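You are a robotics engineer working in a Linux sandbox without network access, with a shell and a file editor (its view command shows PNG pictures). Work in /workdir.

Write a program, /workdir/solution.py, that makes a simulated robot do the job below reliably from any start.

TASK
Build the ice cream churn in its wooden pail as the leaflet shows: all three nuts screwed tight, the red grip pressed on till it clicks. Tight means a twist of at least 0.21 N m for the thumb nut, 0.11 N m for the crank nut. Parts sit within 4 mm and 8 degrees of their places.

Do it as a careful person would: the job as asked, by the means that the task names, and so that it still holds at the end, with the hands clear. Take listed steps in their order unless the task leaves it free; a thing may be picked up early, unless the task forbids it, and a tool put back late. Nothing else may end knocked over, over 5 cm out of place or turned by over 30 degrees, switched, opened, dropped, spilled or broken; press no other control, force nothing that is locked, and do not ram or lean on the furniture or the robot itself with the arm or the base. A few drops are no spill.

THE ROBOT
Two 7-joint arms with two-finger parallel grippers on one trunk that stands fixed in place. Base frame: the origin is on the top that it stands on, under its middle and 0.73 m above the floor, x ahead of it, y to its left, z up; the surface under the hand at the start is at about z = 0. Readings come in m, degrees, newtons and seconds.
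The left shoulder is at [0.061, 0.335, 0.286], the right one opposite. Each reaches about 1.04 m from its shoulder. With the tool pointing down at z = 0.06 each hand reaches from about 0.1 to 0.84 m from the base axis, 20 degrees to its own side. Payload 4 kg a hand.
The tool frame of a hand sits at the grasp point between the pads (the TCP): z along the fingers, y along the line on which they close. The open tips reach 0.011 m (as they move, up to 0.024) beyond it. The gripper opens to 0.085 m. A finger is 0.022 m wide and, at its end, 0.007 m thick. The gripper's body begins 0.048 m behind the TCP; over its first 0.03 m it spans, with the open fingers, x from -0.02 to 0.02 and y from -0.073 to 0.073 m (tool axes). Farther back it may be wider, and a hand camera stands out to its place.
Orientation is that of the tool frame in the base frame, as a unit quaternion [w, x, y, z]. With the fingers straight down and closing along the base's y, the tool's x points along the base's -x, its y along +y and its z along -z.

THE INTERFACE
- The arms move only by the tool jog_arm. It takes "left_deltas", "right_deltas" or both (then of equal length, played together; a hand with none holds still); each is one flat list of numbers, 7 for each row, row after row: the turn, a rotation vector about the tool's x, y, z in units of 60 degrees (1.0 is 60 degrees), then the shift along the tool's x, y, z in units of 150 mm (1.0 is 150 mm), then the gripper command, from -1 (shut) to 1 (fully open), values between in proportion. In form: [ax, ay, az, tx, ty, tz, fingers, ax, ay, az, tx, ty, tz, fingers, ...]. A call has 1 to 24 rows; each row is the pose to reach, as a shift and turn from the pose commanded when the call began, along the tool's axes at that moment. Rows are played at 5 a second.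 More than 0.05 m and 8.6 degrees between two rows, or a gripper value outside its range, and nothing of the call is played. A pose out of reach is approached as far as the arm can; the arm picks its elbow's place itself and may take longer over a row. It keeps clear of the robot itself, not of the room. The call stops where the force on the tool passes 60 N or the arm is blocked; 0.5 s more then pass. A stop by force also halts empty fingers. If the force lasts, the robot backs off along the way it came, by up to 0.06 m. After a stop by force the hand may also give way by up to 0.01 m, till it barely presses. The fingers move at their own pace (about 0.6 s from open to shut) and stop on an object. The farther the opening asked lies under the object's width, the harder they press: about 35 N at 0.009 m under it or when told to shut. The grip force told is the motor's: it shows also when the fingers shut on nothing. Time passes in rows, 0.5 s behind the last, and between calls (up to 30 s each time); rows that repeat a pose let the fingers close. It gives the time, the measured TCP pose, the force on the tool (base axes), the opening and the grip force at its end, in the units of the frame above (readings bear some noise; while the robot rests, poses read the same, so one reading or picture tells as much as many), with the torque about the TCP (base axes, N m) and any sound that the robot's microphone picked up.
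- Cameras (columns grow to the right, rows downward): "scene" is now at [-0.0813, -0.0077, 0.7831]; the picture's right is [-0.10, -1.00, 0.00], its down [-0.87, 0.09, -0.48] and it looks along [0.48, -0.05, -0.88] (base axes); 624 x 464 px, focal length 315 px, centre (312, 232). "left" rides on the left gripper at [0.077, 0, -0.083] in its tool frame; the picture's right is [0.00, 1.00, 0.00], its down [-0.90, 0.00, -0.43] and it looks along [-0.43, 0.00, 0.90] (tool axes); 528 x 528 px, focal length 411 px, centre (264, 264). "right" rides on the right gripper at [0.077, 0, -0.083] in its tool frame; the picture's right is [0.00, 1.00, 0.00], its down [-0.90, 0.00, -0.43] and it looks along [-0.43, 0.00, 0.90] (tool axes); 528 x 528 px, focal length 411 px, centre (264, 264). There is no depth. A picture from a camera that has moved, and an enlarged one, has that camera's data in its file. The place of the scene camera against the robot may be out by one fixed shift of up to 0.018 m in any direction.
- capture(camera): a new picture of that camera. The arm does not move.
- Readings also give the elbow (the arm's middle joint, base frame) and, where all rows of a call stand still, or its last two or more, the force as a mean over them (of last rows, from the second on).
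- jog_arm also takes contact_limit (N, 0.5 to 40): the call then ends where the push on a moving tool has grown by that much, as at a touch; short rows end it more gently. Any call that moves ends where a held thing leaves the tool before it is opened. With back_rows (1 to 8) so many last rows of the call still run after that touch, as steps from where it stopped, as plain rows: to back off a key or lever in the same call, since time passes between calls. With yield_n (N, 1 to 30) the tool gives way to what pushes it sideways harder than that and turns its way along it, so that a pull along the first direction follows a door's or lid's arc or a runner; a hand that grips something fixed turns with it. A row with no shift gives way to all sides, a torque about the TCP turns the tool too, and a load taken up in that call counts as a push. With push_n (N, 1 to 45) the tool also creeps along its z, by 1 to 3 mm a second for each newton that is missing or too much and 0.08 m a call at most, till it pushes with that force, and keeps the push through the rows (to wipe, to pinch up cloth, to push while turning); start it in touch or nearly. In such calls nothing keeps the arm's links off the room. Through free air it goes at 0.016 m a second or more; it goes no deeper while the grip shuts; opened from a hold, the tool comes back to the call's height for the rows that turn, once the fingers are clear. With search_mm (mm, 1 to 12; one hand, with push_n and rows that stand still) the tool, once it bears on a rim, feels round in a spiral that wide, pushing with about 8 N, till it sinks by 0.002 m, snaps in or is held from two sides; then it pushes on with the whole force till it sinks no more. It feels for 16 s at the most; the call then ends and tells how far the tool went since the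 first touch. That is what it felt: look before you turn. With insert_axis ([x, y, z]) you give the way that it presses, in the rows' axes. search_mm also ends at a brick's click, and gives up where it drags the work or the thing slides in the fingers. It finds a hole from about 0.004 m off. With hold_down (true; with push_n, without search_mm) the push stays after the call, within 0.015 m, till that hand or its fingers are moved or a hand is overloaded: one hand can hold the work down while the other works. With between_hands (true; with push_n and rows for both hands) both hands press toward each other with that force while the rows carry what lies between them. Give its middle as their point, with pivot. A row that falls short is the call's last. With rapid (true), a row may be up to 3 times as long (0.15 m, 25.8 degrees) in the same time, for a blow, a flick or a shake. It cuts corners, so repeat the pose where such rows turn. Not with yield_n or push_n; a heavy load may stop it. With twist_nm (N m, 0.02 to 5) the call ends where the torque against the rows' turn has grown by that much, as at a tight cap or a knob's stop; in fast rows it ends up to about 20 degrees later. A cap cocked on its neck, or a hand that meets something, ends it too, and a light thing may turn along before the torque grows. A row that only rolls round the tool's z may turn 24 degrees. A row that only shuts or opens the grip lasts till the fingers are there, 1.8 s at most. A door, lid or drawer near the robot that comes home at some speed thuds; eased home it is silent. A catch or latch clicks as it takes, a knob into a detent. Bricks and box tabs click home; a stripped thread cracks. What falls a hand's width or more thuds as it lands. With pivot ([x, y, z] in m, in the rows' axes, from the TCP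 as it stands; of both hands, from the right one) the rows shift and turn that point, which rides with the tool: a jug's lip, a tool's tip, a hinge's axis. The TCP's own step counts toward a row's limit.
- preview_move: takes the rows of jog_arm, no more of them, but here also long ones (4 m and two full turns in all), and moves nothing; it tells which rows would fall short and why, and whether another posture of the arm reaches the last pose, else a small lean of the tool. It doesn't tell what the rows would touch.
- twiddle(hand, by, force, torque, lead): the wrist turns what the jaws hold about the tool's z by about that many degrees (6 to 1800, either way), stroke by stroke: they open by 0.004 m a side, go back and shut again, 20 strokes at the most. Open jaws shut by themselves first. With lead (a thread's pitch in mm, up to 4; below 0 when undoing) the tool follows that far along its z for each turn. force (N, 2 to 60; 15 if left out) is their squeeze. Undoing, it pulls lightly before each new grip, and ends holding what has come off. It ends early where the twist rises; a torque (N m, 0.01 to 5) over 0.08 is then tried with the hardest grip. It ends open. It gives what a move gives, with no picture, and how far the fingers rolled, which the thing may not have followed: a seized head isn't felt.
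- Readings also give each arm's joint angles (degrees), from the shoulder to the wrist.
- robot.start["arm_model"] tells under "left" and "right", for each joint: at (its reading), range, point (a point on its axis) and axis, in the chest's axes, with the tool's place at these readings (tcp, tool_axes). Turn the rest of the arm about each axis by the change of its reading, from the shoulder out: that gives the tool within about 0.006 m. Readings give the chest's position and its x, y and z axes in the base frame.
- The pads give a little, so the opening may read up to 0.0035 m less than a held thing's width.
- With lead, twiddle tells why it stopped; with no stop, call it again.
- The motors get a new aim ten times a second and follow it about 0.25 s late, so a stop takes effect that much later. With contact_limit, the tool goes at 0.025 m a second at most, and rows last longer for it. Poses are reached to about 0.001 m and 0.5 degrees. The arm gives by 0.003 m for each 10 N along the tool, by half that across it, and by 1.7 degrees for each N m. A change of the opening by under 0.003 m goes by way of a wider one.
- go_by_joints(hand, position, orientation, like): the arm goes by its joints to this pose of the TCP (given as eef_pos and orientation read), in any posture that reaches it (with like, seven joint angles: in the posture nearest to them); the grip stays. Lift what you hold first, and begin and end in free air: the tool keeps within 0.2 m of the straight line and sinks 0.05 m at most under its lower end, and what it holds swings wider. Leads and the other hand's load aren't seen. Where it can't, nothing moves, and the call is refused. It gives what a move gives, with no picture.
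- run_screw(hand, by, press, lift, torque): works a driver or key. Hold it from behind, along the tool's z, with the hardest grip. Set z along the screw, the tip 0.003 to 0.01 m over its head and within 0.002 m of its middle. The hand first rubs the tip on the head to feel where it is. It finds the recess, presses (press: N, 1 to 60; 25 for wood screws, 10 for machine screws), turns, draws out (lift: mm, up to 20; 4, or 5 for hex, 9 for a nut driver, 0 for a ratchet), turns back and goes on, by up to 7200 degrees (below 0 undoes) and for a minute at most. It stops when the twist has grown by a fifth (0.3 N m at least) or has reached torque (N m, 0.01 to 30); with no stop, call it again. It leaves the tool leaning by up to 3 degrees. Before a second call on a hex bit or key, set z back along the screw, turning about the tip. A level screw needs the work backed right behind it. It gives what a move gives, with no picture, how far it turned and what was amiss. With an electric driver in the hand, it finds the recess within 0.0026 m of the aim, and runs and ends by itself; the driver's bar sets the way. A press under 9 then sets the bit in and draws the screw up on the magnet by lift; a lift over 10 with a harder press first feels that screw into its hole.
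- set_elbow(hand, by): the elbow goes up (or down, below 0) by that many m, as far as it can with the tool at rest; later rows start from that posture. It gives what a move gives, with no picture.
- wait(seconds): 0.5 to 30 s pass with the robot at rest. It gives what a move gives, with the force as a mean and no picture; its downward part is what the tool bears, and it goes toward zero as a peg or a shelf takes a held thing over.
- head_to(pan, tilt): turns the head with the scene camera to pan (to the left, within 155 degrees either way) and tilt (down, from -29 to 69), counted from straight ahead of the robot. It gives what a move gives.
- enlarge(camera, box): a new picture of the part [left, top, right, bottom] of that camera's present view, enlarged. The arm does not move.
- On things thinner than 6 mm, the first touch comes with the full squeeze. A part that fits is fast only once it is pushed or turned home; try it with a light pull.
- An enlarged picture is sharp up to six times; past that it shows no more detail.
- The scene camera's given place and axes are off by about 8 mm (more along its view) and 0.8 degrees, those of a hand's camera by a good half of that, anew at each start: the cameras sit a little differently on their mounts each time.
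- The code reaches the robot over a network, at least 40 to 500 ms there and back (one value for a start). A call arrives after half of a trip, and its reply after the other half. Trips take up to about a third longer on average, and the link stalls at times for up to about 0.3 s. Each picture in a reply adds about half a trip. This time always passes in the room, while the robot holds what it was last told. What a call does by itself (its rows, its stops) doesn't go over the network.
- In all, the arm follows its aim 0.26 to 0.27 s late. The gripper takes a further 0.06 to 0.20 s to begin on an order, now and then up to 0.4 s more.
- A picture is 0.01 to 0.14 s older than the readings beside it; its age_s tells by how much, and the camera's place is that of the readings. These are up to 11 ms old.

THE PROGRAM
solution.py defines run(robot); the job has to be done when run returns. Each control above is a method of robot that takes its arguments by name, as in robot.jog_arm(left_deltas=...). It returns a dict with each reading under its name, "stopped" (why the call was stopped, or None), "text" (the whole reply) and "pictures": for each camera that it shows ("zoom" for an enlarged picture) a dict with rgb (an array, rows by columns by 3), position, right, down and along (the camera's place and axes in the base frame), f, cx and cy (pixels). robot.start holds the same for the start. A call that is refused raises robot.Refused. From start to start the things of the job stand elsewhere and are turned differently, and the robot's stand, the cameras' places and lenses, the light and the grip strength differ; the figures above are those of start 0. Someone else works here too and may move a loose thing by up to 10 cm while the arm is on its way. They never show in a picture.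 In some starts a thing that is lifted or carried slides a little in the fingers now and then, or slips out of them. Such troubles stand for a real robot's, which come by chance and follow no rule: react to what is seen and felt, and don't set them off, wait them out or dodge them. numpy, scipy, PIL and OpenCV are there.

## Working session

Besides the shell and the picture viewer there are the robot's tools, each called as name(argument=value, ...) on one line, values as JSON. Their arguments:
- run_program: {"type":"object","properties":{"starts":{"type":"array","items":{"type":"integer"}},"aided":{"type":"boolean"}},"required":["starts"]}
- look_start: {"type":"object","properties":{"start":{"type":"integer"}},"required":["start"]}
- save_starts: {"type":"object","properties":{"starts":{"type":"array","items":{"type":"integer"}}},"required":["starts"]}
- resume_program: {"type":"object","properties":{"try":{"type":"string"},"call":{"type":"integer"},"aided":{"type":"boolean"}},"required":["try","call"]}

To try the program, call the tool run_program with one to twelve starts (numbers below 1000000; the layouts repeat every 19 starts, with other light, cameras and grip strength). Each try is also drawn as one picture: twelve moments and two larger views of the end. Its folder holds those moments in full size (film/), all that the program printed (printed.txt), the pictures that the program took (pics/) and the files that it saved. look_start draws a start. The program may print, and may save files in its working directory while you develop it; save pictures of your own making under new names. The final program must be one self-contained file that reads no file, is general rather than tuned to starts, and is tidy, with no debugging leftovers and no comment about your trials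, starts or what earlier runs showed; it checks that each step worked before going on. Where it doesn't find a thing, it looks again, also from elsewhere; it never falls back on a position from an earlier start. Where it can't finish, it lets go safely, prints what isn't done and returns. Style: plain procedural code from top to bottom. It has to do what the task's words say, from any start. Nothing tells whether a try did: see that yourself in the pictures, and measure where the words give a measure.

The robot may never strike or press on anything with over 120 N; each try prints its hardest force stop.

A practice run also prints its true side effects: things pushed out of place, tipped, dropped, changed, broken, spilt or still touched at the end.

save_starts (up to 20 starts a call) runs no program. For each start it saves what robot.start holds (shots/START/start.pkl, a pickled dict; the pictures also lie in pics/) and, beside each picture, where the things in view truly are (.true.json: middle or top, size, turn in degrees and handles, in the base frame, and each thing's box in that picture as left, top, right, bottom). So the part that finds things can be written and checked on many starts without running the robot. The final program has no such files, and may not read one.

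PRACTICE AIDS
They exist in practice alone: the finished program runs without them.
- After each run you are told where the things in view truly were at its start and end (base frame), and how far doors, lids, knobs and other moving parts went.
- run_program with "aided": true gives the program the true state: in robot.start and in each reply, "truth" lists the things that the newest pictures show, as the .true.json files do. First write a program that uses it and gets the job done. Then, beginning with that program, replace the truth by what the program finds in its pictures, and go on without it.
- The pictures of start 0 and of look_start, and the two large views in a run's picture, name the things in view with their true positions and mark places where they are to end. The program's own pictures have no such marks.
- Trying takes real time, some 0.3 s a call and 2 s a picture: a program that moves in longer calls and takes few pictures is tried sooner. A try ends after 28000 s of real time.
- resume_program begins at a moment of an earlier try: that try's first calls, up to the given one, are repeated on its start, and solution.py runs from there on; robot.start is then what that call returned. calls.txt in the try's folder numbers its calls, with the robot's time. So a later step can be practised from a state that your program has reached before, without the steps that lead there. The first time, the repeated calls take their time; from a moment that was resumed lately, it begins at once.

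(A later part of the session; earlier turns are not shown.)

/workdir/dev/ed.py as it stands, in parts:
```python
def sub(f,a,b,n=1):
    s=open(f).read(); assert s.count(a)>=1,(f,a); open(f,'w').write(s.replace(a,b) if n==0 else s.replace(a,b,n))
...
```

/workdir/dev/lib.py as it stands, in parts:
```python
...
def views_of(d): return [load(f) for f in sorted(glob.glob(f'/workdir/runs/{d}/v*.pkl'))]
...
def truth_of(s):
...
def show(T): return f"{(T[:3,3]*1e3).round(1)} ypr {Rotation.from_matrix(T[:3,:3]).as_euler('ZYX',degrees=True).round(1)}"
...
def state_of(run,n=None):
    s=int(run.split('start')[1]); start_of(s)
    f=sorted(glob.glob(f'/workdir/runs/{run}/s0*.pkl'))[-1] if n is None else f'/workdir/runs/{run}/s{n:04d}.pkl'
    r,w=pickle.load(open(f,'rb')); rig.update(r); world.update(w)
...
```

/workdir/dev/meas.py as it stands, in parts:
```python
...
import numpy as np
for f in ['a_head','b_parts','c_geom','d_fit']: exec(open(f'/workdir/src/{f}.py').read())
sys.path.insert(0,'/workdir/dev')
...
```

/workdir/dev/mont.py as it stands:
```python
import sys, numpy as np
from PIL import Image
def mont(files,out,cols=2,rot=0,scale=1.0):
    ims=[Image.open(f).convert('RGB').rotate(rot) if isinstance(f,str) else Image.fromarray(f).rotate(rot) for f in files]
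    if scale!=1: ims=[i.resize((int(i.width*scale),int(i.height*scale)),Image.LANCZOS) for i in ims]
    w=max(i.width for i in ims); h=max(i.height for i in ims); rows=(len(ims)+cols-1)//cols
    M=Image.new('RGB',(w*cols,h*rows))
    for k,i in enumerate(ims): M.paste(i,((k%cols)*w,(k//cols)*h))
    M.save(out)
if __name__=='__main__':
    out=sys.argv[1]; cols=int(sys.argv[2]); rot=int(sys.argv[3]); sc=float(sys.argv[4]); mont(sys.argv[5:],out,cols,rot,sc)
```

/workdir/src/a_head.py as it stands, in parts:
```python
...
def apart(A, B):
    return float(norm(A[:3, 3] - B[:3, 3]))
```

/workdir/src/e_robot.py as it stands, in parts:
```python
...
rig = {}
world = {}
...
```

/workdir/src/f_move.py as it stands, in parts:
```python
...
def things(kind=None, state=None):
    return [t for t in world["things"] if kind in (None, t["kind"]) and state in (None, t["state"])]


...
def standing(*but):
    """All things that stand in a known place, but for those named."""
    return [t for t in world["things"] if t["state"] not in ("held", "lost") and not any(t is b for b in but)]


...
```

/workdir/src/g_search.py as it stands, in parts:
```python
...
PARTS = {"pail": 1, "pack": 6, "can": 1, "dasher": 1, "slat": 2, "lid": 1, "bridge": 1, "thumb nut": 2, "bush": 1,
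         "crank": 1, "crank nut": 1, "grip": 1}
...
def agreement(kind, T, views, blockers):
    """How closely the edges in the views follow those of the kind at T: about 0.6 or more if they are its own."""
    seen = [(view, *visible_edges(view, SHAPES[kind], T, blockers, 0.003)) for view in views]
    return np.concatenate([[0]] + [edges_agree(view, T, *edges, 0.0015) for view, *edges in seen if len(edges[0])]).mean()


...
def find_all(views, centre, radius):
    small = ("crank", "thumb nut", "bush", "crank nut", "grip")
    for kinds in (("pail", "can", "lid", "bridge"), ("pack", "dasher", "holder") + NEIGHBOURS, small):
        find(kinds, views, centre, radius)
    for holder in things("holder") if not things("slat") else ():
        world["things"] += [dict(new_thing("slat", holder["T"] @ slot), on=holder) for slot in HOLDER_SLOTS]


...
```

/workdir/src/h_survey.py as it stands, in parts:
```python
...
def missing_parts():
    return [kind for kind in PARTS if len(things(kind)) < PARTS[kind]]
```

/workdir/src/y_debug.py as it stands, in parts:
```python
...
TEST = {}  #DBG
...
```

```bash
cd /workdir && sed -n 290,560p src/j_build.py; cat src/y_debug.py src/z_run.py
```

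```text
        check_hold(hand)
        view = take_close(hand, np.vstack([outline_of(part, raised(goal(), h)) for h in (0, height)]))
        fit_in_hand(hand, view, attempt > 0)
        if kind == "thumb nut" or share_in_sight(base, view) > 0.35:
            refit(base, [view], (0.002, 0.001, 0.0005))
        aside = (things(CENTRED_BY.get(kind, seat.base))[0]["T"] - base["T"])[:3, 3] * (1, 1, 0)
        way = [target(seat.last + 0.004), shifted(target(seat.last + 0.001), aside)] if aside.any() else []
        T = shifted(target(at["stop"]), aside)
        lower(hand, [target(height), *way, raised(T, 0 if at["stop"] else -0.002)])
        check_hold(hand)
        if norm(plan["grasp"].hold[:2, 3]) > 0.03 and kind == "crank":
            fit_in_hand(hand, take_close(hand, outline_of(part, goal())), True)
            T = shifted(target(at["stop"]), aside)
        if (tool(hand) - T)[2, 3] > seat.last / 2 and attempt >= 2:
            jog(hand, [], rest=2, push_n=6, search_mm=3, insert_axis=(-tool(hand)[2, :3]).tolist())
            rig["aim"][hand] = None
            check_hold(hand)
        say("  short", round((tool(hand) - T)[2, 3] * 1e3, 1))  #DBG
        if (tool(hand) - T)[2, 3] <= seat.last / 2:
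            break
    else:
        jog(hand, [target(at["top"])], step=0.02)
        raise Trouble(f"the {kind} does not go in")
    part.update(T=shifted(goal(), aside), state="placed", on=base)
    let_go(hand, at["gap"], at["top"] - at["stop"])
    if not is_seated(hand, part):
        give_up_place(part)


def is_seated(hand, part):
    """Looks whether the part sits where it is taken to be, and corrects its pose."""
    view = take_close(hand, outline_of(part))
    free = (0.001, 0.001, 0.003, 0.01, 0.01, 0.05 * (part["kind"] in SYMMETRY))
    T, support = fit([view], part["solids"], part["T"], free, (0.004, 0.002, 0.001), blockers_but(part))
    say("  seated v", view["n"], show(inverse(part["T"]) @ T), round(support, 2))  #DBG
    return support > 0.72 and sits_in(part["kind"], T, part["T"]) and refit(part, [view], (0.002, 0.001))


def get_ready_for(plan):
    """Takes the other arm out of the plan's way, and sees that the hand's camera is calibrated."""
    hand, part, grasp = plan["hand"], plan["part"], plan["grasp"]
    say("PLAN", part["kind"], hand, round(plan["cost"], 1), "at", show(part["T"]), "grasp", show(grasp.hold @ POINTING_DOWN), "to", show(plan["goal"]), *[(round(a["gap"] * 1e3), round(a["top"] * 1e3), round(a["stop"] * 1e3), a["swivel"], round(float(a["cost"]), 1)) for a in (plan["pick"], plan["place"])])  #DBG
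    ends = ((part["T"] @ grasp.approach @ plan["pick"]["lead"], plan["pick"]), (plan["goal"] @ grasp.hold, plan["place"]))
    postures = [joints_for(hand, raised(T, h), at["swivel"]) for T, at in ends for h in (at["stop"], at["top"])]
    make_way(hand, postures + [np.mean(postures, axis=0)])
    if hand not in rig["calibrated"]:
        calibrate(hand, (part["T"] + plan["goal"])[:3, 3] / 2)


def place_pail():
    """Leaves the pail where it stands, or slides it a little by its rim if the hand needs more room."""
    pail = things("pail")[0]
    plan = plan_sliding(pail)
    if plan:
        hand, at, G = plan["hand"], plan["pick"], plan["grasp"].hold
        get_ready_for(plan)
        set_fingers(hand, at["gap"])
        travel(hand, raised(pail["T"] @ G, at["top"]), at["swivel"])
        if not refit(pail, [take(hand)]):
            raise Trouble("the pail is not where it was")
        pail["done"] = True
        if lower(hand, [raised(pail["T"] @ G, at["top"]), pail["T"] @ G]) < 0.003:
            set_fingers(hand, 0)
            jog(hand, [plan["goal"] @ G], step=0.004, turn=2, contact_limit=20)
            set_pose(pail, pose((*apply(tool(hand) @ inverse(G), (0, 0, 0))[:2], 0), yaw_of(tool(hand) @ inverse(G))))
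        let_go(hand, at["gap"], at["top"])
        follow_pail(look_closely(hand, outline_of(pail)[::4], False))
    pail["done"] = True


def move_aside(part, depth=0):
    """Stands the part in a free place, or takes a step toward that, or moves what keeps the hand from it."""
    plan = plan_setting_down(part)
    if plan is None:
        blocker = in_the_way_of(part) if depth < 2 else None
        if blocker is None:
            give_up_place(part, "cannot be reached")
        move_aside(blocker, depth + 1)
    else:
        get_ready_for(plan)
        pick_up(plan)
        put_down(plan["hand"], plan["goal"], plan["place"])


def seat_next(kind):
    """Takes a loose part of this kind to the next free seat, or does what has to come before that."""
    loose = things(kind, "loose")
    fallen = [t for t in loose if tilt_of(t["T"]) > 10 or t["T"][2, 3] > 0.004 and t["on"] is None]
    urgent = None if fallen else shut_in_by(kind)
    if urgent and urgent["kind"] != kind:
        return move_aside(urgent)
    parts = fallen or ([urgent] if urgent else loose)
    plan = plan_seating(kind, [t for t in parts if tilt_of(t["T"]) <= 10])
    if plan is None:
        return move_aside(max(parts, key=lambda t: middle_of(t)[2]))
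    aside = plan["cost"] > AWKWARD and plan_setting_down(plan["part"])
    after = aside and plan_seating(kind, [dict(plan["part"], T=aside["goal"])])
    if after and max(aside["cost"], after["cost"]) < plan["cost"] - 5:
        return move_aside(plan["part"])
    plan["base pose"] = base_of(kind)["T"].copy()
    get_ready_for(plan)
    pick_up(plan)
    put_in(plan)


# ---------------------------------------------------------------- turning things about their axes


def over(thing, tip, width, roll):
    return hand_over(thing["T"][:3, 3] + UP * tip, width, roll)


def come_over(T, gap):
    """Brings the right hand, opened to gap, to 6 cm over T."""
    q = joints_for("right", raised(T, 0.06))
    if q is None:
        raise Trouble("the right arm does not reach over the pail")
    make_way("right", [q])
    set_fingers("right", gap)
    travel("right", raised(T, 0.06))


def come_round(thing, tip, width, roll):
    """Looks at the thing from above and lowers the open right hand round it."""
    come_over(over(thing, tip, width, roll), width + 0.013)
    refit(things("pail")[0], [take("right")])
    if not refit(thing, [take_close("right", outline_of(thing))], (0.002, 0.001)):
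        raise Trouble(f"the {thing['kind']} is not to be seen in its place")
    T = over(thing, tip, width, roll)
    if lower("right", [raised(T, 0.06), T]) > 0.003:
        rise("right", 0.06)
        raise Trouble(f"the hand met something over the {thing['kind']}")


def roll_by(angle, gap=None, turn=23, pause=0, **options):
    """Rolls the right hand clockwise about its own axis, giving way sideways. Returns whether a twist stopped it."""
    T, count = aim_of("right"), int(np.ceil(abs(angle) / turn))
    way = [T] * pause + [T @ pose(yaw=angle * k / count) for k in range(1, count + 1)]
    reply = jog("right", way, gap, turn=24, yield_n=2, **options)
    return "torque grew" in (reply["stopped"] or "")


def find_turn(thing, solids, views, reach=0.004):
    """Finds anew how a thing that spins on its axis is turned."""
    others = blockers_but(thing) + [([s for s in thing["solids"] if s not in solids], thing["T"])]
    T = best_turn(thing["kind"], solids, views, thing["T"], others, reach, 0.15)
    period = SYMMETRY[thing["kind"]]
    say("  turn", thing["kind"], "v", views[0]["n"], round(wrap(yaw_of(T) - yaw_of(thing["T"]), period)))  #DBG
    set_pose(thing, thing["T"] @ pose(yaw=wrap(yaw_of(T) - yaw_of(thing["T"]), period)))
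    refit(thing, views, (0.002, 0.001))


def look_at_drive():
    """Finds how the flats at the top of the dasher are turned."""
    dasher = things("dasher")[0]
    points = apply(dasher["T"], corners_of(DASHER[1]))
    views = look_closely(hand_to_look_at(points[0]), points)
    refit(dasher, views, (0.002, 0.001))
    find_turn(dasher, DASHER[1:2], views, 0.0015)


def offer_slot():
    """Turns the dasher till an empty slot is on the side away from the right arm, and centres it in the can."""
    dasher, can = base_of("slat"), base_of("dasher")
    for _ in range(4):
        place = dasher["T"][:3, 3]
        angle = wrap(bearing(free_seats("slat")[0][:3, 3] - place) - outward_at(place))
        if abs(angle) < 25:
            return
        come_round(dasher, 0.135, 0.0137, -angle / 2)
        set_fingers("right", 0)
        jog("right", [raised(aim_of("right"), 0.002)])
        roll_by(angle)
        set_pose(dasher, pose((*can["T"][:2, 3], place[2]), yaw_of(dasher["T"]) - angle))
        take("right")
        T = over(dasher, 0.135, 0.0137, angle / 2)
        lower("right", [raised(T, 0.002), raised(T, -0.001)])
        let_go("right", 0.027, 0.06)
        view = take_close("right", outline_of(dasher))
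        if not refit(dasher, [view]):
            find_turn(dasher, DASHER[4:], [view])
    raise Trouble("the dasher does not turn")


# For each nut: its width, the height of its foot when tight, the push on it while it runs down, the twist that tells
# that it is down, and the twist to end with. The dasher spins freely unless it is pressed on its pivot.
Nut = collections.namedtuple("Nut", "width height push snug tight")
NUTS = {"thumb nut": Nut(0.0296, 0.165, 0, 0.1, 0.27), "crank nut": Nut(0.028, 0.1875, 11, 0.08, 0.14)}
STROKE = 200


def stroke(nut, push, torque, turn):
    """Grips the nut, turns it till the twist has grown by torque, and lets go. Returns the angle at which it stopped."""
    hand, size = "right", NUTS[nut["kind"]]
    here = aim_of(hand)
    level = pose((*here[:2, 3], size.height + 0.008 + reach_of_tips(size.width)), yaw_of(here @ POINTING_DOWN))
    jog(hand, [level @ POINTING_DOWN], 0, rest=3, yield_n=2)
    pushing = dict(push_n=push) if push else {}
    if push:
        jog(hand, [], rest=3, **pushing)
    first = aim_of(hand)
    stopped = roll_by(min(STROKE, 18 * turn), turn=turn, twist_nm=torque, **pushing)
    turned = (yaw_of(first) - yaw_of(tool(hand)) + 20) % 360 - 20
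    say("  stroke", push, torque, "p", (first[:3, 3] * 1e3).round(1), (tool(hand)[:3, 3] * 1e3).round(1), "turned", round(turned), stopped, "F", reading(hand, "wrist_force"), "Mz", reading(hand, "moment")[2], "q", reading(hand, "joint angles")[[2, 6]].round())  #DBG
    if push and not stopped:
        jog(hand, [raised(aim_of(hand), push * 0.0003)])
    set_fingers(hand, size.width + 0.013)
    roll_by(-turned)
    return turned if stopped else None


def screw(nut):
    """Runs the nut down its thread, then tightens it till it bears the full twist without turning on."""
    size = NUTS[nut["kind"]]
    come_round(nut, size.height + 0.008 - nut["T"][2, 3], size.width, -STROKE / 2)
    for _ in range(16):
        if stroke(nut, size.push, size.snug, 23) is not None:
            break
    push, tight = size.push and size.push + 3, False
    for _ in range(8):
        turned = stroke(nut, push, size.tight, 4)
        tight = turned is not None and turned < 15
        if tight:
            break
        push += 2 * (push > 0 and turned is None)
    let_go("right", size.width + 0.013, 0.06)
    refit(things("pail")[0], [take("right")])
    nut["T"] = raised(nut["T"], size.height - nut["T"][2, 3])
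    if not (is_seated("right", nut) and tight):
        raise Trouble(f"the {nut['kind']} does not tighten")
    nut["done"] = True


def align_crank():
    """Spins the crank by its nut, the way that tightens, till it lies along the bridge."""
    crank, nut = things("crank")[0], things("crank nut")[0]
    width = NUTS["crank nut"].width
    for _ in range(4):
        come_over(over(nut, 0.02, width, 0), width + 0.013)
        find_turn(crank, crank["solids"], [take("right")])
        angle = yaw_of(crank["T"]) - yaw_of(things("bridge")[0]["T"])
        if abs(wrap(angle, 180)) < 4:
            crank["done"], world["clicked"] = True, False
            return
        come_round(nut, 0.008, width, -(angle % 180) / 2)
        jog("right", [], 0, rest=3, yield_n=2)
        roll_by(angle % 180)
        set_pose(crank, crank["T"] @ pose(yaw=-(angle % 180)))
        let_go("right", width + 0.013, 0.06)
    raise Trouble("the crank does not come to lie along the bridge")


def press_grip():
    """Presses on the grip with the closed fingertips till it clicks."""
    grip = things("grip")[0]
    for push in (10, 20, 30):
        if world["clicked"]:
            return
        come_over(over(grip, 0.046, 0, 0), 0)
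        refit(grip, [take_close("right", outline_of(grip))], (0.002, 0.001))
        T = over(grip, 0.046, 0, 0)
        lower("right", [raised(T, 0.06), raised(T, -0.008)], push)
        rise("right", 0.06)
    if not world["clicked"]:
        raise Trouble("the grip does not click")
import pickle, time, warnings; warnings.simplefilter("ignore")  #DBG
TEST = {}  #DBG
np.set_printoptions(precision=4, suppress=True, linewidth=200)  #DBG
def say(*a):  #DBG
    with open('log.txt', 'a') as f: print(f"[{rig.get('n', 0)} {rig['now']['time']:.0f}s]", *a, file=f)  #DBG
def show(T): return f"{(T[:3,3]*1e3).round(1)} ypr {Rotation.from_matrix(T[:3,:3]).as_euler('ZYX',degrees=True).round(1)}"  #DBG
def trace(name, arguments, reply):  #DBG
    rig['n'] = rig.get('n', 0) + 1  #DBG
    extra = [l for l in reply['text'].split('\n') if not l.startswith(('left_', 'right_', 'chest', 'head pan', 'time:', 'taken', 'left joints', 'right joints', 'stops so far', 'truth')) and 'cx and cy' not in l]  #DBG
    if extra or reply['stopped']: say('   <', name, {k: v for k, v in arguments.items() if 'deltas' not in k and k not in ('like', 'orientation', 'position')}, ' | '.join(extra)[:400])  #DBG
    if 'truth' in reply: TEST['truth'] = reply['truth']  #DBG
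def keep_view(view):  #DBG
    view['n'] = rig['n']  #DBG
    with open(f"v{rig['n']:04d}.pkl", 'wb') as f: pickle.dump(dict(view, cache={}, rgb=cv2.imencode('.jpg', view['rgb'], [1, 97])[1] if TEST.get('jpg', 1) else view['rgb'], now={k: v for k, v in rig['now'].items() if k != 'pictures'}, truth=TEST.get('truth'), things=[(t['kind'], t['state'], t['T'], t['solids'] if t['kind'] not in SHAPES else None) for t in world['things']]), f)  #DBG
def keep_state(tag=''):  #DBG
    light = lambda v: dict(v, open=None, cache={}, rgb=cv2.imencode('.jpg', v['rgb'], [1, 97])[1])  #DBG
    with open(f"s{rig['n']:04d}.pkl", 'wb') as f: pickle.dump(({k: v for k, v in rig.items() if k not in ('robot', 'shapes', 'lens')}, dict(world, views=[light(v) for v in world['views']] if tag == 'survey' else [])), f)  #DBG
    say('STATE', tag)  #DBG


# ---------------------------------------------------------------- the job


def next_step():
    """The first step of the leaflet that is not done yet, and what it is done to; None at the end."""
    if not things("pail")[0].get("done"):
        return place_pail,
    for kind in list(PARTS)[1:]:
        if things(kind, "loose"):
            return seat, kind
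        for nut in things(kind) if kind in NUTS else ():
            if not nut.get("done"):
                return screw, nut
        if kind == "crank nut" and not things("crank")[0].get("done"):
            return align_crank,
    return None if world["clicked"] else (press_grip,)


def seat(kind):
    if kind == "slat":
        offer_slot()
    if kind == "crank":
        look_at_drive()
    seat_next(kind)


def free_hands():
    """Puts back what a hand still holds, and notes where a part that has slipped out was last seen."""
    for hand in HANDS:
        part = rig["held"][hand]
        if part and holds(hand):
            put_down(hand, *part["origin"])
        elif part:
            world["last seen"] = apply(tool(hand) @ part["in_hand"], part["middle"])
            forget(part)
            rig["held"][hand] = None
            rise(hand, 0.3 - tool(hand)[2, 3])


def build():
    """Works through the steps. After a trouble it frees the hands and takes stock before it goes on."""
    in_order, best, setbacks = not missing_parts(), 0, 0
    while True:
        try:
            if not in_order:
                free_hands()
                take_stock(world.pop("last seen", things("pail")[0]["T"][:3, 3]) * (1, 1, 0))
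                in_order = True
            step = next_step()
            if step is None:
                return
            keep_state(step[0].__name__)  #DBG
            step[0](*step[1:])
        except Trouble as trouble:
            say("TROUBLE", trouble)  #DBG
            keep_state("trouble")  #DBG
            in_order = False
            if str(trouble).startswith("not found"): raise  #DBG
            if setbacks >= 4 or rig["now"]["time"] > 2800: raise  #DBG
            if setbacks >= 12:
                raise
        progress = len(things(state="placed")) + sum(bool(t.get("done")) for t in things())
        best, setbacks = max(best, progress), 0 if progress > best else setbacks + 1
        if setbacks >= 9: raise Trouble("no progress")  #DBG
        if setbacks > 20:
            raise Trouble("the work does not get on")


def left_to_do():
    steps = [f"{kind} not in place" for kind in PARTS if len(things(kind, "placed")) < PARTS[kind]]
    steps += [f"{kind} not tight" for kind in NUTS if sum(bool(t.get("done")) for t in things(kind)) < PARTS[kind]]
    return steps + ([] if world["clicked"] else ["grip not pressed on"])


def clear_hands():
    """Sets down what the hands hold and takes them up, away from the work."""
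    try:
        free_hands()
        for hand in HANDS:
            rise(hand, 0.36 - tool(hand)[2, 3])
    except Trouble as trouble:
        print("The hands are not clear:", trouble)


def run(robot):
    connect(robot)
    try:
        survey()
        build()
        print("The churn is built.")
    except Trouble as trouble:
        print(f"Not finished ({trouble}):", ", ".join(left_to_do()))
    clear_hands()
    say("END")  #DBG
```

```bash
cd /workdir && cat dev/t28.py dev/t31.py dev/t19.py; cat dev/lib.py dev/xr.py dev/build.py; ls runs | tail -30
```

```text
exec(open('/workdir/dev/lib.py').read())
def close(run,ns,kind,centre,hint=None):
    state_of(run,max(k for k in (int(f[-8:-4]) for f in glob.glob(f'/workdir/runs/{run}/s0*.pkl')) if k<=ns[0]))
    vs=[view_of(run,n) for n in ns]
    tr=vs[0]['truth']; tr=(tr['things'] if isinstance(tr,dict) else tr) or []
    print([(t['centre'],t['size'],t.get('tilt'),t['foot_top_z']) for t in tr if NAMES.get(t['name'])==kind and norm(np.array(t['centre'][:2])-centre[:2])<0.06])
    TEST['props']=[]; t=time.time()
    s,T=best_pose(kind,vs,np.array(centre),0.04,places_for(kind)); print(round(s,2),show(T),round(time.time()-t))
    for p in sorted(TEST['props'],key=lambda p:-p[0])[:8]: print('  ',*p)
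    return vs,T
if __name__=='__main__':
    a,A=close('034_start52',(437,439,441),'bush',(0.408,0.287,0.01)); ims=[overlay(v,[(SHAPES['bush'],A)],blockers_but(),0.001) for v in a]
    a,A=close('034_start42',(111,113,115),'pack',(0.129,-0.03,0.06)); ims+=[overlay(v,[(SHAPES['pack'],A)],blockers_but(),0.001) for v in a]
    mont([i[::-1,::-1].copy() for i in ims],'/workdir/view/a.png',3,0,0.8)
exec(open('/workdir/dev/lib.py').read())
def say(*a): pass
for run in ['035_start57','035_start59','035_start62','035_start68','035_start71']:
    for f in sorted(glob.glob(f'/workdir/runs/{run}/s0*.pkl'))[:1]:
        state_of(run,int(f[-8:-4])); vs=world['views']
    if not vs:
        vs=[v for v in views_of(run) if v['n']<=int(f[-8:-4])]
        for v in vs: v['pose']=v['given']@rig['mount'][v['camera']]
    for v in vs: v['rgb']=cv2.imdecode(v['rgb'],1) if v['rgb'].ndim<3 else v['rgb']
    c=things('pail')[0]['T'][:3,3]; world['things']=things('pail'); TEST['props']=[]
    find_all(vs,c,0.56); tr=truth_of(int(run[-2:]))
    out=[]
    for k,T,_,sup,col,seen,table in TEST['props']:
        if sup<0.7 or k not in PARTS or seen<0.9 or col<0.5: continue
        ok=any(k==kk and apart(T,TT)<0.008 for kk,TT in tr)
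        P=lattice(T[:3,3],0.05+norm(inner_points(k)[:,:2]).max(),0.02,0)
        s=np.vstack([sample(v['rgb'],project(v,P[unhidden(v,P,blockers_but())])[0]).reshape(-1,3) for v in vs if unhidden(v,P,blockers_but()).any()])/rig['grey']['right']
        ch=np.median(s/s.mean(1,keepdims=True),0)
        ag=np.concatenate([edges_agree(v,T,*e,0.0015) for v in vs for e in [visible_edges(v,SHAPES[k],T,[(t['solids'],t['T']) for t in standing() if apart(t['T'],T)>0.01],0.003)] if len(e[0])>5]).mean()
        if k!='pack' or not ok or sup<0.85: out.append(f"{'' if ok else 'FALSE '}{k} s{sup:.2f} a{ag:.2f} t{table:.2f} c{np.ptp(ch):.3f}")
    print(run,'; '.join(out))
"re-run find_all on saved surveys, store in states/N.pkl"
exec(open('/workdir/dev/t16.py').read().split("if __name__")[0])
def say(*a): pass
os.makedirs('/workdir/states',exist_ok=True)
for d in sys.argv[1:]:
    s=restore(d); TEST['props']=[]; vs=world['views']; c=things('pail')[0]['T'][:3,3]; t0=time.time()
    fixed=things('leaflet')+things('wall'); world['things']=things('pail')
    find_all(vs,c,0.6); world['things']+=fixed
    print(d,'missing',missing_parts(),{k:len(things(k)) for k in ('holder','rack','mould','leaflet')},round(time.time()-t0),[(p[0],np.round(p[3:],2).tolist()) for k in ('rack','holder') for p in sorted([p for p in TEST['props'] if p[0]==k],key=lambda p:-p[3])[:1]],flush=True)
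    pickle.dump(({k:v for k,v in rig.items() if k not in ('robot','shapes','lens')},dict(world,views=[])),open(f'/workdir/states/{s%19}.pkl','wb'))
import pickle,sys,glob,json,time,os
import numpy as np
for f in sorted(glob.glob('/workdir/src/*.py')): exec(compile(open(f).read(),f,'exec'))
sys.path.insert(0,'/workdir/dev')
from mont import mont
def say(*a): print(*a)
def load(f):
    v=pickle.load(open(f,'rb'))
    if v['rgb'].ndim<3: v['rgb']=cv2.imdecode(v['rgb'],1)
    return v
def views_of(d): return [load(f) for f in sorted(glob.glob(f'/workdir/runs/{d}/v*.pkl'))]
NAMES={'churn pail':'pail','freezer pack':'pack','scraper slat':'slat','churn can':'can','churn dasher':'dasher','can lid':'lid','churn bridge':'bridge','bearing bush':'bush','churn crank':'crank','thumb nut':'thumb nut','crank nut':'crank nut','crank grip':'grip'}
def truth_of(s):
    out={}
    for d in glob.glob('/workdir/shots/*'):
        if int(d.split('/')[-1])%19!=s%19: continue
        for f in glob.glob(d+'/pics/*.true.json'):
            for t in json.load(open(f))['things']:
                if t['name'] in NAMES:
                    k=NAMES[t['name']]; T=pose((*t['centre'][:2],t['foot_top_z'][0]),t['yaw'])
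                    if k=='crank': T=T@pose((-0.0297,0,0))
                    out[(k,tuple(t['centre']))]=(k,T)
    return list(out.values())
def start_of(s):
    class R: start=pickle.load(open(f'/workdir/shots/{s%19}/start.pkl','rb')); Refused=RuntimeError
    connect(R); return R
def show(T): return f"{(T[:3,3]*1e3).round(1)} ypr {Rotation.from_matrix(T[:3,:3]).as_euler('ZYX',degrees=True).round(1)}"
def overlay(view,items,blockers=(),spacing=0.002,scale=1,colour=(255,0,255)):
    im=cv2.resize(view['rgb'],None,fx=scale,fy=scale,interpolation=cv2.INTER_CUBIC).copy()
    for solids,T in items:
        P,_=visible_edges(view,solids,T,blockers,spacing)
        for u in project(view,apply(T,P))[0]: cv2.circle(im,tuple(int(round(x)) for x in (u+0.5)*scale-0.5),0,colour,-1)
    return im
def state_of(run,n=None):
    s=int(run.split('start')[1]); start_of(s)
    f=sorted(glob.glob(f'/workdir/runs/{run}/s0*.pkl'))[-1] if n is None else f'/workdir/runs/{run}/s{n:04d}.pkl'
    r,w=pickle.load(open(f,'rb')); rig.update(r); world.update(w)
def view_of(run,n,things_too=True):
    v=load(f'/workdir/runs/{run}/v{n:04d}.pkl')
    if things_too: world['things']=[new_thing(k,T,s,so) for k,s,T,so in v['things']]
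    rig['now']=v['now']; return v
def resume(robot,run,n):
    now=robot.start
    class R: start=pickle.load(open(f"/workdir/shots/{int(run.split('start')[1])%19}/start.pkl",'rb'))
    connect(R); r,w=pickle.load(open(f'/workdir/runs/{run}/s{n:04d}.pkl','rb')); rig.update(r); world.update(w); world.setdefault('clicked',False); rig['robot']=robot
    if 'lens' not in r:
        v=pickle.load(open(sorted(__import__('glob').glob(f'/workdir/runs/{run}/v*.pkl'))[0],'rb')) if 0 else None
    for h in HANDS:
        import glob,json
        for f in sorted(glob.glob(f'/workdir/runs/{run}/v*.pkl')):
            v=pickle.load(open(f,'rb'))
            if v['camera']==h: rig['lens'][h]['f']=v['f']/v['zoom']; break
    if 'left_eef_pos' in now: rig['now']=now
    if not world['views']:
        import glob
        for f in sorted(glob.glob(f"/workdir/runs/*_start{run.split('start')[1]}/s0*.pkl")):
            w=pickle.load(open(f,'rb'))[1]
            if w['views']: world['views']=w['views']; break
    for v in world['views']:
        if v['rgb'].ndim<3: v['rgb']=cv2.imdecode(v['rgb'],1)
def st(msg,h='right'):
    T=tool(h); say(msg,'p',(T[:3,3]*1e3).round(1),'tilt',round(180-tilt_of(T),1),'gap',round(gap_of(h)*1e3,1),'F',rig['now'].get(h+'_mean force',reading(h,'wrist_force')),'M',reading(h,'moment'),'q',reading(h,'joint angles').round())
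"""build.py [extra.py] : debug build (extra replaces z_run); build.py final : stripped build"""
import sys,glob
arg=sys.argv[1] if len(sys.argv)>1 else None
fs=sorted(glob.glob('/workdir/src/*.py'))
txt=''.join(open(f).read() for f in fs)
if arg=='final':
    txt='\n'.join(l for l in txt.split('\n') if not l.rstrip().endswith('#DBG')).rstrip()+'\n'
elif arg: txt+='\n\n'+open(arg).read()
open('/workdir/solution.py','w').write(txt)
compile(txt,'solution.py','exec'); print(len(txt.split('\n')),'lines')
029_start1
029_start12
029_start16
029_start3
030_start20
030_start22
030_start31
030_start35
031_start31
032_start31
033_start40
033_start42
033_start43
033_start45
033_start48
033_start52
033_start55
033_start56
034_start20
034_start42
034_start52
034_start56
035_start57
035_start59
035_start61
035_start62
035_start64
035_start68
035_start71
035_start75
```

```bash
cd /workdir && (time python3 dev/t28.py) 2>&1 | tail -30; cat dev/t16.py | head -30; ls runs | grep -E '^02[5-9]'
```

```text
[([0.407, 0.288, 0.01], [0.03, 0.03, 0.019], 180, [0.0, 0.019])]
0.95 [407.3 286.9  19. ] ypr [ 70.   0. 180.] 1
   0.95 fit_level [407.3 286.9  19. ] ypr [ 70.   0. 180.] 0.95 0.86 2.0
   0.55 fit_level [408.7 287.3   0. ] ypr [0. 0. 0.] 0.55 0.7 2.14
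   0.5 fit_level [397.4 287.6   8.1] ypr [-2.1 65.2 -0. ] 0.5 0.63 2.02
   0.45 fit_level [418.7 290.6  14.8] ypr [-162.4   90.     0. ] 0.45 0.65 2.0
[([0.129, -0.029, 0.073], [0.046, 0.022, 0.095], 5, [0.024, 0.121])]
0.73 [132.8 -31.5  26. ] ypr [-113.7   -1.1    5.3] 8
   0.73 fit_freely [132.8 -31.5  26. ] ypr [-113.7   -1.1    5.3] 0.97 0.44 3.0
   0.72 fit_freely [133.1 -31.7  25.8] ypr [-114.2   -1.1    5.4] 0.97 0.43 3.0
   0.72 fit_freely [133.1 -31.6  25.7] ypr [-114.2   -1.1    5.4] 0.97 0.43 3.0
   0.72 fit_freely [133.1 -31.6  25.8] ypr [-114.2   -1.1    5.4] 0.97 0.43 3.0
   0.72 fit_freely [133.  -31.6  25.8] ypr [-114.1   -1.1    5.4] 0.97 0.43 3.0
   0.72 fit_freely [133.1 -31.6  25.7] ypr [-114.2   -1.1    5.4] 0.97 0.43 3.0
   0.72 fit_freely [133.1 -31.6  25.8] ypr [-114.1   -1.1    5.4] 0.97 0.43 3.0
   0.72 fit_freely [133.  -31.6  25.9] ypr [-114.1   -1.1    5.3] 0.97 0.43 3.0

real	0m10.161s
user	0m10.241s
sys	0m0.147s
exec(open('/workdir/dev/lib.py').read())
def restore(d,i=-1):
    s=int(d.split('start')[1]); start_of(s)
    r,w=pickle.load(open(sorted(glob.glob(f'/workdir/runs/{d}/s*.pkl'))[i],'rb')); rig.update(r); world.update(w)
    for v in world['views']: v['rgb']=cv2.imdecode(v['rgb'],1)
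    return s
if __name__=='__main__':
  d=sys.argv[1]; kind=sys.argv[2]; s=restore(d); TEST['props']=[]
  vs=world['views']; c=things('pail')[0]['T'][:3,3]
  print([show(t['T']) for t in things(kind)])
  find([kind],vs,c,0.64)
  for p in TEST['props']: print(p[0],show(p[1]),np.round(p[2:],2))
  ims=[]
  for k,T in truth_of(s):
    if k==kind and all(apart(T,t['T'])>0.01 for t in things(kind)):
        print('truth',show(T))
        for v in vs:
            p=T[:3,3]+0.01*UP
            if in_frame(v,project(v,p[None])[0])[0] and project(v,p)[1]>0:
                u=project(v,p)[0].astype(int); im=cv2.copyMakeBorder(v['rgb'],60,60,60,60,0)[u[1]:u[1]+120,u[0]:u[0]+120].copy()
                cv2.putText(im,f"{v['n']} {int(unhidden(v,p[None],blockers_but())[0])}",(2,12),0,0.45,(255,255,0),1); ims.append(im)
        break
  mont(ims,sys.argv[3],10,0,1.2)
025_start23
025_start30
025_start36
025_start37
026_start0
026_start1
026_start11
026_start12
026_start17
026_start18
026_start2
026_start3
026_start4
026_start5
026_start7
026_start8
027_start10
027_start11
027_start14
027_start15
027_start16
027_start17
027_start6
027_start9
028_start5
029_start1
029_start12
029_start16
029_start3
```

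```bash
cd /workdir && cat > dev/t34.py <<'E'
"find_all on saved surveys (033..035 or given), compared with truth"
exec(open('/workdir/dev/lib.py').read())
def say(*a): pass
for run in sys.argv[1:]:
    for f in sorted(glob.glob(f'/workdir/runs/{run}/s0*.pkl'))[:1]:
        state_of(run,int(f[-8:-4])); vs=world['views']
    if not vs:
        vs=[v for v in views_of(run) if v['n']<=int(f[-8:-4])]
        for v in vs: v['pose']=v['given']@rig['mount'][v['camera']]
    for v in vs: v['rgb']=cv2.imdecode(v['rgb'],1) if v['rgb'].ndim<3 else v['rgb']
    c=things('pail')[0]['T'][:3,3]; world['things']=things('pail'); TEST['props']=[]; t0=time.time()
    find_all(vs,c,0.56); tr=truth_of(int(run.split('start')[1]))
    false=[(t['kind'],t['T'][:2,3].round(3)) for t in world['things'] if t['kind'] in PARTS and not any(t['kind']==k and apart(t['T'],T)<0.012 for k,T in tr)]
    print(run,'missing',missing_parts(),'false?',false,{k:len(things(k)) for k in ('holder','rack','mould')},round(time.time()-t0),flush=True)
E
(python3 dev/t34.py 035_start57 035_start59 035_start61 035_start62 035_start64 035_start68 035_start71 035_start75 > /tmp/o1 2>&1 & python3 dev/t34.py 033_start40 033_start42 033_start43 033_start45 033_start48 033_start52 033_start55 033_start56 > /tmp/o2 2>&1; wait); cat /tmp/o1 /tmp/o2
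```

```text
035_start57 missing [] false? [('thumb nut', array([0.093, 0.127])), ('grip', array([ 0.238, -0.474])), ('crank nut', array([ 0.307, -0.378]))] {'holder': 1, 'rack': 1, 'mould': 3} 22
035_start59 missing [] false? [('crank', array([ 0.14 , -0.505])), ('grip', array([ 0.055, -0.578])), ('crank nut', array([ 0.498, -0.373]))] {'holder': 1, 'rack': 1, 'mould': 3} 20
035_start61 missing [] false? [('crank', array([ 0.144, -0.401])), ('grip', array([ 0.463, -0.324])), ('crank nut', array([ 0.235, -0.369]))] {'holder': 1, 'rack': 1, 'mould': 4} 22
035_start62 missing [] false? [('grip', array([ 0.162, -0.636])), ('crank', array([ 0.146, -0.45 ])), ('crank nut', array([ 0.438, -0.644]))] {'holder': 1, 'rack': 0, 'mould': 2} 20
035_start64 missing ['slat', 'thumb nut'] false? [('crank', array([ 0.435, -0.796])), ('grip', array([ 0.001, -0.397])), ('crank nut', array([ 0.25 , -0.762]))] {'holder': 0, 'rack': 1, 'mould': 3} 23
035_start68 missing [] false? [('thumb nut', array([ 0.296, -0.344])), ('grip', array([ 0.721, -0.482])), ('crank nut', array([ 0.984, -0.449]))] {'holder': 1, 'rack': 0, 'mould': 2} 24
035_start71 missing [] false? [('grip', array([ 0.226, -0.29 ])), ('thumb nut', array([0.382, 0.286])), ('crank nut', array([ 0.208, -0.379]))] {'holder': 1, 'rack': 0, 'mould': 2} 20
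035_start75 missing [] false? [('grip', array([ 0.266, -0.599])), ('crank nut', array([ 0.291, -0.881]))] {'holder': 1, 'rack': 1, 'mould': 4} 21
033_start40 missing [] false? [('grip', array([ 0.053, -0.577])), ('crank', array([ 0.137, -0.504])), ('crank nut', array([ 0.495, -0.372]))] {'holder': 1, 'rack': 1, 'mould': 3} 21
033_start42 missing [] false? [('crank', array([ 0.145, -0.4  ])), ('grip', array([ 0.464, -0.324])), ('crank nut', array([ 0.237, -0.369]))] {'holder': 1, 'rack': 1, 'mould': 4} 21
033_start43 missing [] false? [('grip', array([ 0.161, -0.634])), ('crank', array([ 0.145, -0.448])), ('crank nut', array([ 0.437, -0.642]))] {'holder': 1, 'rack': 0, 'mould': 3} 21
033_start45 missing [] false? [('pail', array([ 0.28 , -0.299])), ('bridge', array([ 0.357, -0.465])), ('lid', array([ 0.308, -0.608])), ('can', array([ 0.197, -0.068])), ('dasher', array([0.491, 0.039])), ('pack', array([ 0.147, -0.322])), ('pack', array([ 0.503, -0.58 ])), ('pack', array([ 0.429, -0.3  ])), ('pack', array([ 0.433, -0.574])), ('pack', array([ 0.356, -0.125])), ('pack', array([ 0.456, -0.402])), ('grip', array([ 0.161, -0.634])), ('bush', array([ 0.42 , -0.109])), ('crank', array([ 0.145, -0.448])), ('thumb nut', array([0.176, 0.024])), ('thumb nut', array([ 0.303, -0.101])), ('crank nut', array([ 0.437, -0.642])), ('slat', array([0.35 , 0.016])), ('slat', array([0.347, 0.056]))] {'holder': 1, 'rack': 0, 'mould': 3} 21
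033_start48 missing [] false? [('pail', array([ 0.28 , -0.299])), ('bridge', array([ 0.357, -0.465])), ('lid', array([ 0.308, -0.608])), ('can', array([ 0.197, -0.068])), ('dasher', array([0.491, 0.039])), ('pack', array([ 0.147, -0.322])), ('pack', array([ 0.503, -0.58 ])), ('pack', array([ 0.429, -0.3  ])), ('pack', array([ 0.433, -0.574])), ('pack', array([ 0.356, -0.125])), ('pack', array([ 0.456, -0.402])), ('grip', array([ 0.161, -0.634])), ('bush', array([ 0.42 , -0.109])), ('crank', array([ 0.145, -0.448])), ('thumb nut', array([0.176, 0.024])), ('thumb nut', array([ 0.303, -0.101])), ('crank nut', array([ 0.437, -0.642])), ('slat', array([0.35 , 0.016])), ('slat', array([0.347, 0.056]))] {'holder': 1, 'rack': 0, 'mould': 3} 21
033_start52 missing [] false? [('grip', array([ 0.227, -0.291])), ('thumb nut', array([0.382, 0.286])), ('crank nut', array([ 0.209, -0.38 ]))] {'holder': 1, 'rack': 1, 'mould': 4} 22
033_start55 missing [] false? [('thumb nut', array([0.204, 0.144])), ('grip', array([ 0.385, -0.502])), ('crank nut', array([ 0.183, -0.269]))] {'holder': 1, 'rack': 0, 'mould': 3} 21
033_start56 missing [] false? [('grip', array([ 0.263, -0.598])), ('crank nut', array([ 0.289, -0.88 ]))] {'holder': 1, 'rack': 1, 'mould': 4} 19
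```

```bash
cd /workdir && head -30 runs/035_start64/log.txt | cut -c1-220; cat > /tmp/t.py <<'E'
exec(open('/workdir/dev/lib.py').read())
def say(*a): pass
run='035_start64'
f=sorted(glob.glob(f'/workdir/runs/{run}/s0*.pkl'))[0]; state_of(run,int(f[-8:-4])); vs=world['views']
for v in vs: v['rgb']=cv2.imdecode(v['rgb'],1) if v['rgb'].ndim<3 else v['rgb']
c=things('pail')[0]['T'][:3,3]; world['things']=things('pail'); TEST['props']=[]
find_all(vs,c,0.56)
for k,T,_,sup,col,seen,table in TEST['props']:
    if k in('holder','thumb nut'): print(k,show(T),np.round([sup,col,seen,table,agreement(k,T,vs,[(t['solids'],t['T']) for t in standing() if apart(t['T'],T)>0.01])],2))
print([(k,show(T)) for k,T in truth_of(64) if k in('slat','thumb nut')])
E
python3 /tmp/t.py
```

```text
[13 30s] mount right [  0.39   5.69 -10.12] [ 0.151 -0.449 -0.188] 260 0.00024
[21 49s] mount right [-0.24  4.41 -6.52] [ 0.195 -0.387  0.023] 1306 0.00029
[27 82s]   turn pail v 23 0
[27 82s]   refit pail v 23 [-0.04 -0.14] -0.0 sup 0.91 seen 0.99
[32 93s] leg right [ 18.   1.  -0.  94.   5.  85. -90.] [ 10.   1.  -9.  94.   5.  85. -90.]
[39 103s] mount right [ 0.06  4.34 -6.8 ] [ 0.176 -0.428  0.026] 2711 0.0003
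[39 103s] mount change right [ 0.66 -0.29  0.46] [-0.027 -0.086 -0.006] 94 0.94
[39 103s] leaflet [ 0.4439 -0.3984] 0.0 0.396 430
[39 103s] STATE survey
[39 103s] hint thumb nut 0.8 [  -5.5 -190.8   27. ] ypr [-19.8  33.1 178. ]
[47 155s] close thumb nut v 43 1.0 [ -13.3 -189.1    0. ] ypr [0. 0. 0.]
[47 155s] FOUND thumb nut loose [ -13.3 -189.1    0. ] ypr [0. 0. 0.]
[47 155s] STATE seat
[47 155s] PLAN pack right 7.3 at [ 263.8 -683.2    0. ] ypr [124.9   0.    0. ] grasp [ -0.  -15.4  88.4] ypr [ 90. -45.   0.] to [ 165.2 -400.1   12. ] ypr [90.  0.  0.] (70, 80, 0, 0, 0.1) (54, 186, 3, 0, 1.8)
[54 177s]   refit pack v 54 [-0.52 -0.08] 2.1 sup 0.93 seen 0.82
[54 177s]   refit lid v 54 [-1.7  -0.24] 0.0 sup 0.95 seen 0.74
[54 177s]   refit crank nut v 54 [0.12 0.3 ] 0.0 sup 0.94 seen 1.0
[55 182s]   lower 80 ends [-1.1 -0.7 -0.3] F [ 0.5  0.5 -0.7] False
[56 182s]   refit pack v 56 [-0.29 -0.26] 0.0 sup 0.99 seen 1.0
[57 184s]   closed gap 45.9 force 39.0 [ 0.4 -0.2 -0.4] ypr [-0.2 -0.  -0.2]
[62 191s]   in hand v 62 [0.3 0.  0.5] ypr [0. 0. 0.] 1.0
[62 191s]   refit pail v 62 [0. 0.] 0.0 sup 0.0 seen 0.0
[64 193s]   in hand v 64 [ 0.3 -0.   0.5] ypr [-0.  0.  0.] 1.0
[65 198s]   lower 102 ends [-0.6  0.6 -0.4] F [ 0.2  0.4 -1. ] False
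[65 198s]   short -0.4
[68 201s]   seated v 68 [0. 0. 0.] ypr [-0.  0.  0.] 0.0
[68 201s] TROUBLE the pack is not where it was
[68 201s] STATE trouble
[75 213s]   refit pail v 71 [0.2  0.09] 0.1 sup 0.97 seen 1.0
[75 213s]   refit bridge v 71 [-0.11  0.16] 0.0 sup 0.98 seen 0.85
holder [374.9  75.3  -0. ] ypr [-0.  0.  0.] [0.8  0.   2.12 0.94 0.  ]
holder [374.9 111.3   0. ] ypr [-0.2  0.   0. ] [0.7  0.   1.2  0.76 0.  ]
holder [375.  156.8   0. ] ypr [0.3 0.  0. ] [0.74 0.   0.84 0.69 0.  ]
thumb nut [ 12.8 -98.8   0. ] ypr [0. 0. 0.] [0.98 0.99 2.82 0.98 0.62]
thumb nut [369.5 -78.    0. ] ypr [0. 0. 0.] [0.79 0.96 7.74 0.99 0.46]
thumb nut [ 280.7 -940.5    0. ] ypr [0. 0. 0.] [0.34 0.46 2.   0.57 0.08]
thumb nut [ 492.9 -945.7    0. ] ypr [0. 0. 0.] [0.37 0.65 1.34 0.34 0.04]
[('slat', '[263. -51.   8.] ypr [8. 0. 0.]'), ('slat', '[269. -91.   8.] ypr [8. 0. 0.]'), ('thumb nut', '[ -13. -189.    0.] ypr [106.   0.   0.]'), ('thumb nut', '[ 13. -99.   0.] ypr [168.   0.   0.]')]
```

```bash
cd /workdir && cat > /tmp/e.py <<'E'
exec(open('/workdir/dev/ed.py').read())
sub('g_search','''    small = ("crank", "thumb nut", "bush", "crank nut", "grip")''','''    small = ("holder", "crank", "thumb nut", "bush", "crank nut", "grip")''')
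E
cat dev/ed.py; python3 /tmp/e.py && python3 dev/t34.py 035_start64 && python3 dev/build.py
```

```text
def sub(f,a,b,n=1):
    s=open(f).read(); assert s.count(a)>=1,(f,a); open(f,'w').write(s.replace(a,b) if n==0 else s.replace(a,b,n))
def between(f,a,b,new):
    s=open(f).read(); i=s.index(a); j=s.index(b,i) if b else len(s); open(f,'w').write(s[:i]+new+s[j:])Traceback (most recent call last):
  File "/tmp/e.py", line 2, in <module>
    sub('g_search','''    small = ("crank", "thumb nut", "bush", "crank nut", "grip")''','''    small = ("holder", "crank", "thumb nut", "bush", "crank nut", "grip")''')
    ~~~^^^^^^^^^^^^^^^^^^^^^^^^^^^^^^^^^^^^^^^^^^^^^^^^^^^^^^^^^^^^^^^^^^^^^^^^^^^^^^^^^^^^^^^^^^^^^^^^^^^^^^^^^^^^^^^^^^^^^^^^^^^^^^^^^^^^^^^^^^^^^^^^^^^^^^^^^^^^^^^^^^
  File "<string>", line 2, in sub
FileNotFoundError: [Errno 2] No such file or directory: 'g_search'
```

```bash
cd /workdir && cat > dev/ed.py <<'E'
import os
def _p(f): return f if os.path.exists(f) else f'/workdir/src/{f}.py'
def sub(f,a,b,n=1):
    f=_p(f); s=open(f).read(); assert s.count(a)>=1,(f,a); open(f,'w').write(s.replace(a,b) if n==0 else s.replace(a,b,n))
def between(f,a,b,new):
    f=_p(f); s=open(f).read(); i=s.index(a); j=s.index(b,i) if b else len(s); open(f,'w').write(s[:i]+new+s[j:])
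E
python3 /tmp/e.py && python3 dev/t34.py 035_start64 && python3 dev/build.py
```

```text
035_start64 missing ['thumb nut'] false? [('crank', array([ 0.435, -0.796])), ('grip', array([ 0.001, -0.397])), ('crank nut', array([ 0.25 , -0.762]))] {'holder': 1, 'rack': 1, 'mould': 3} 22
2434 lines
```

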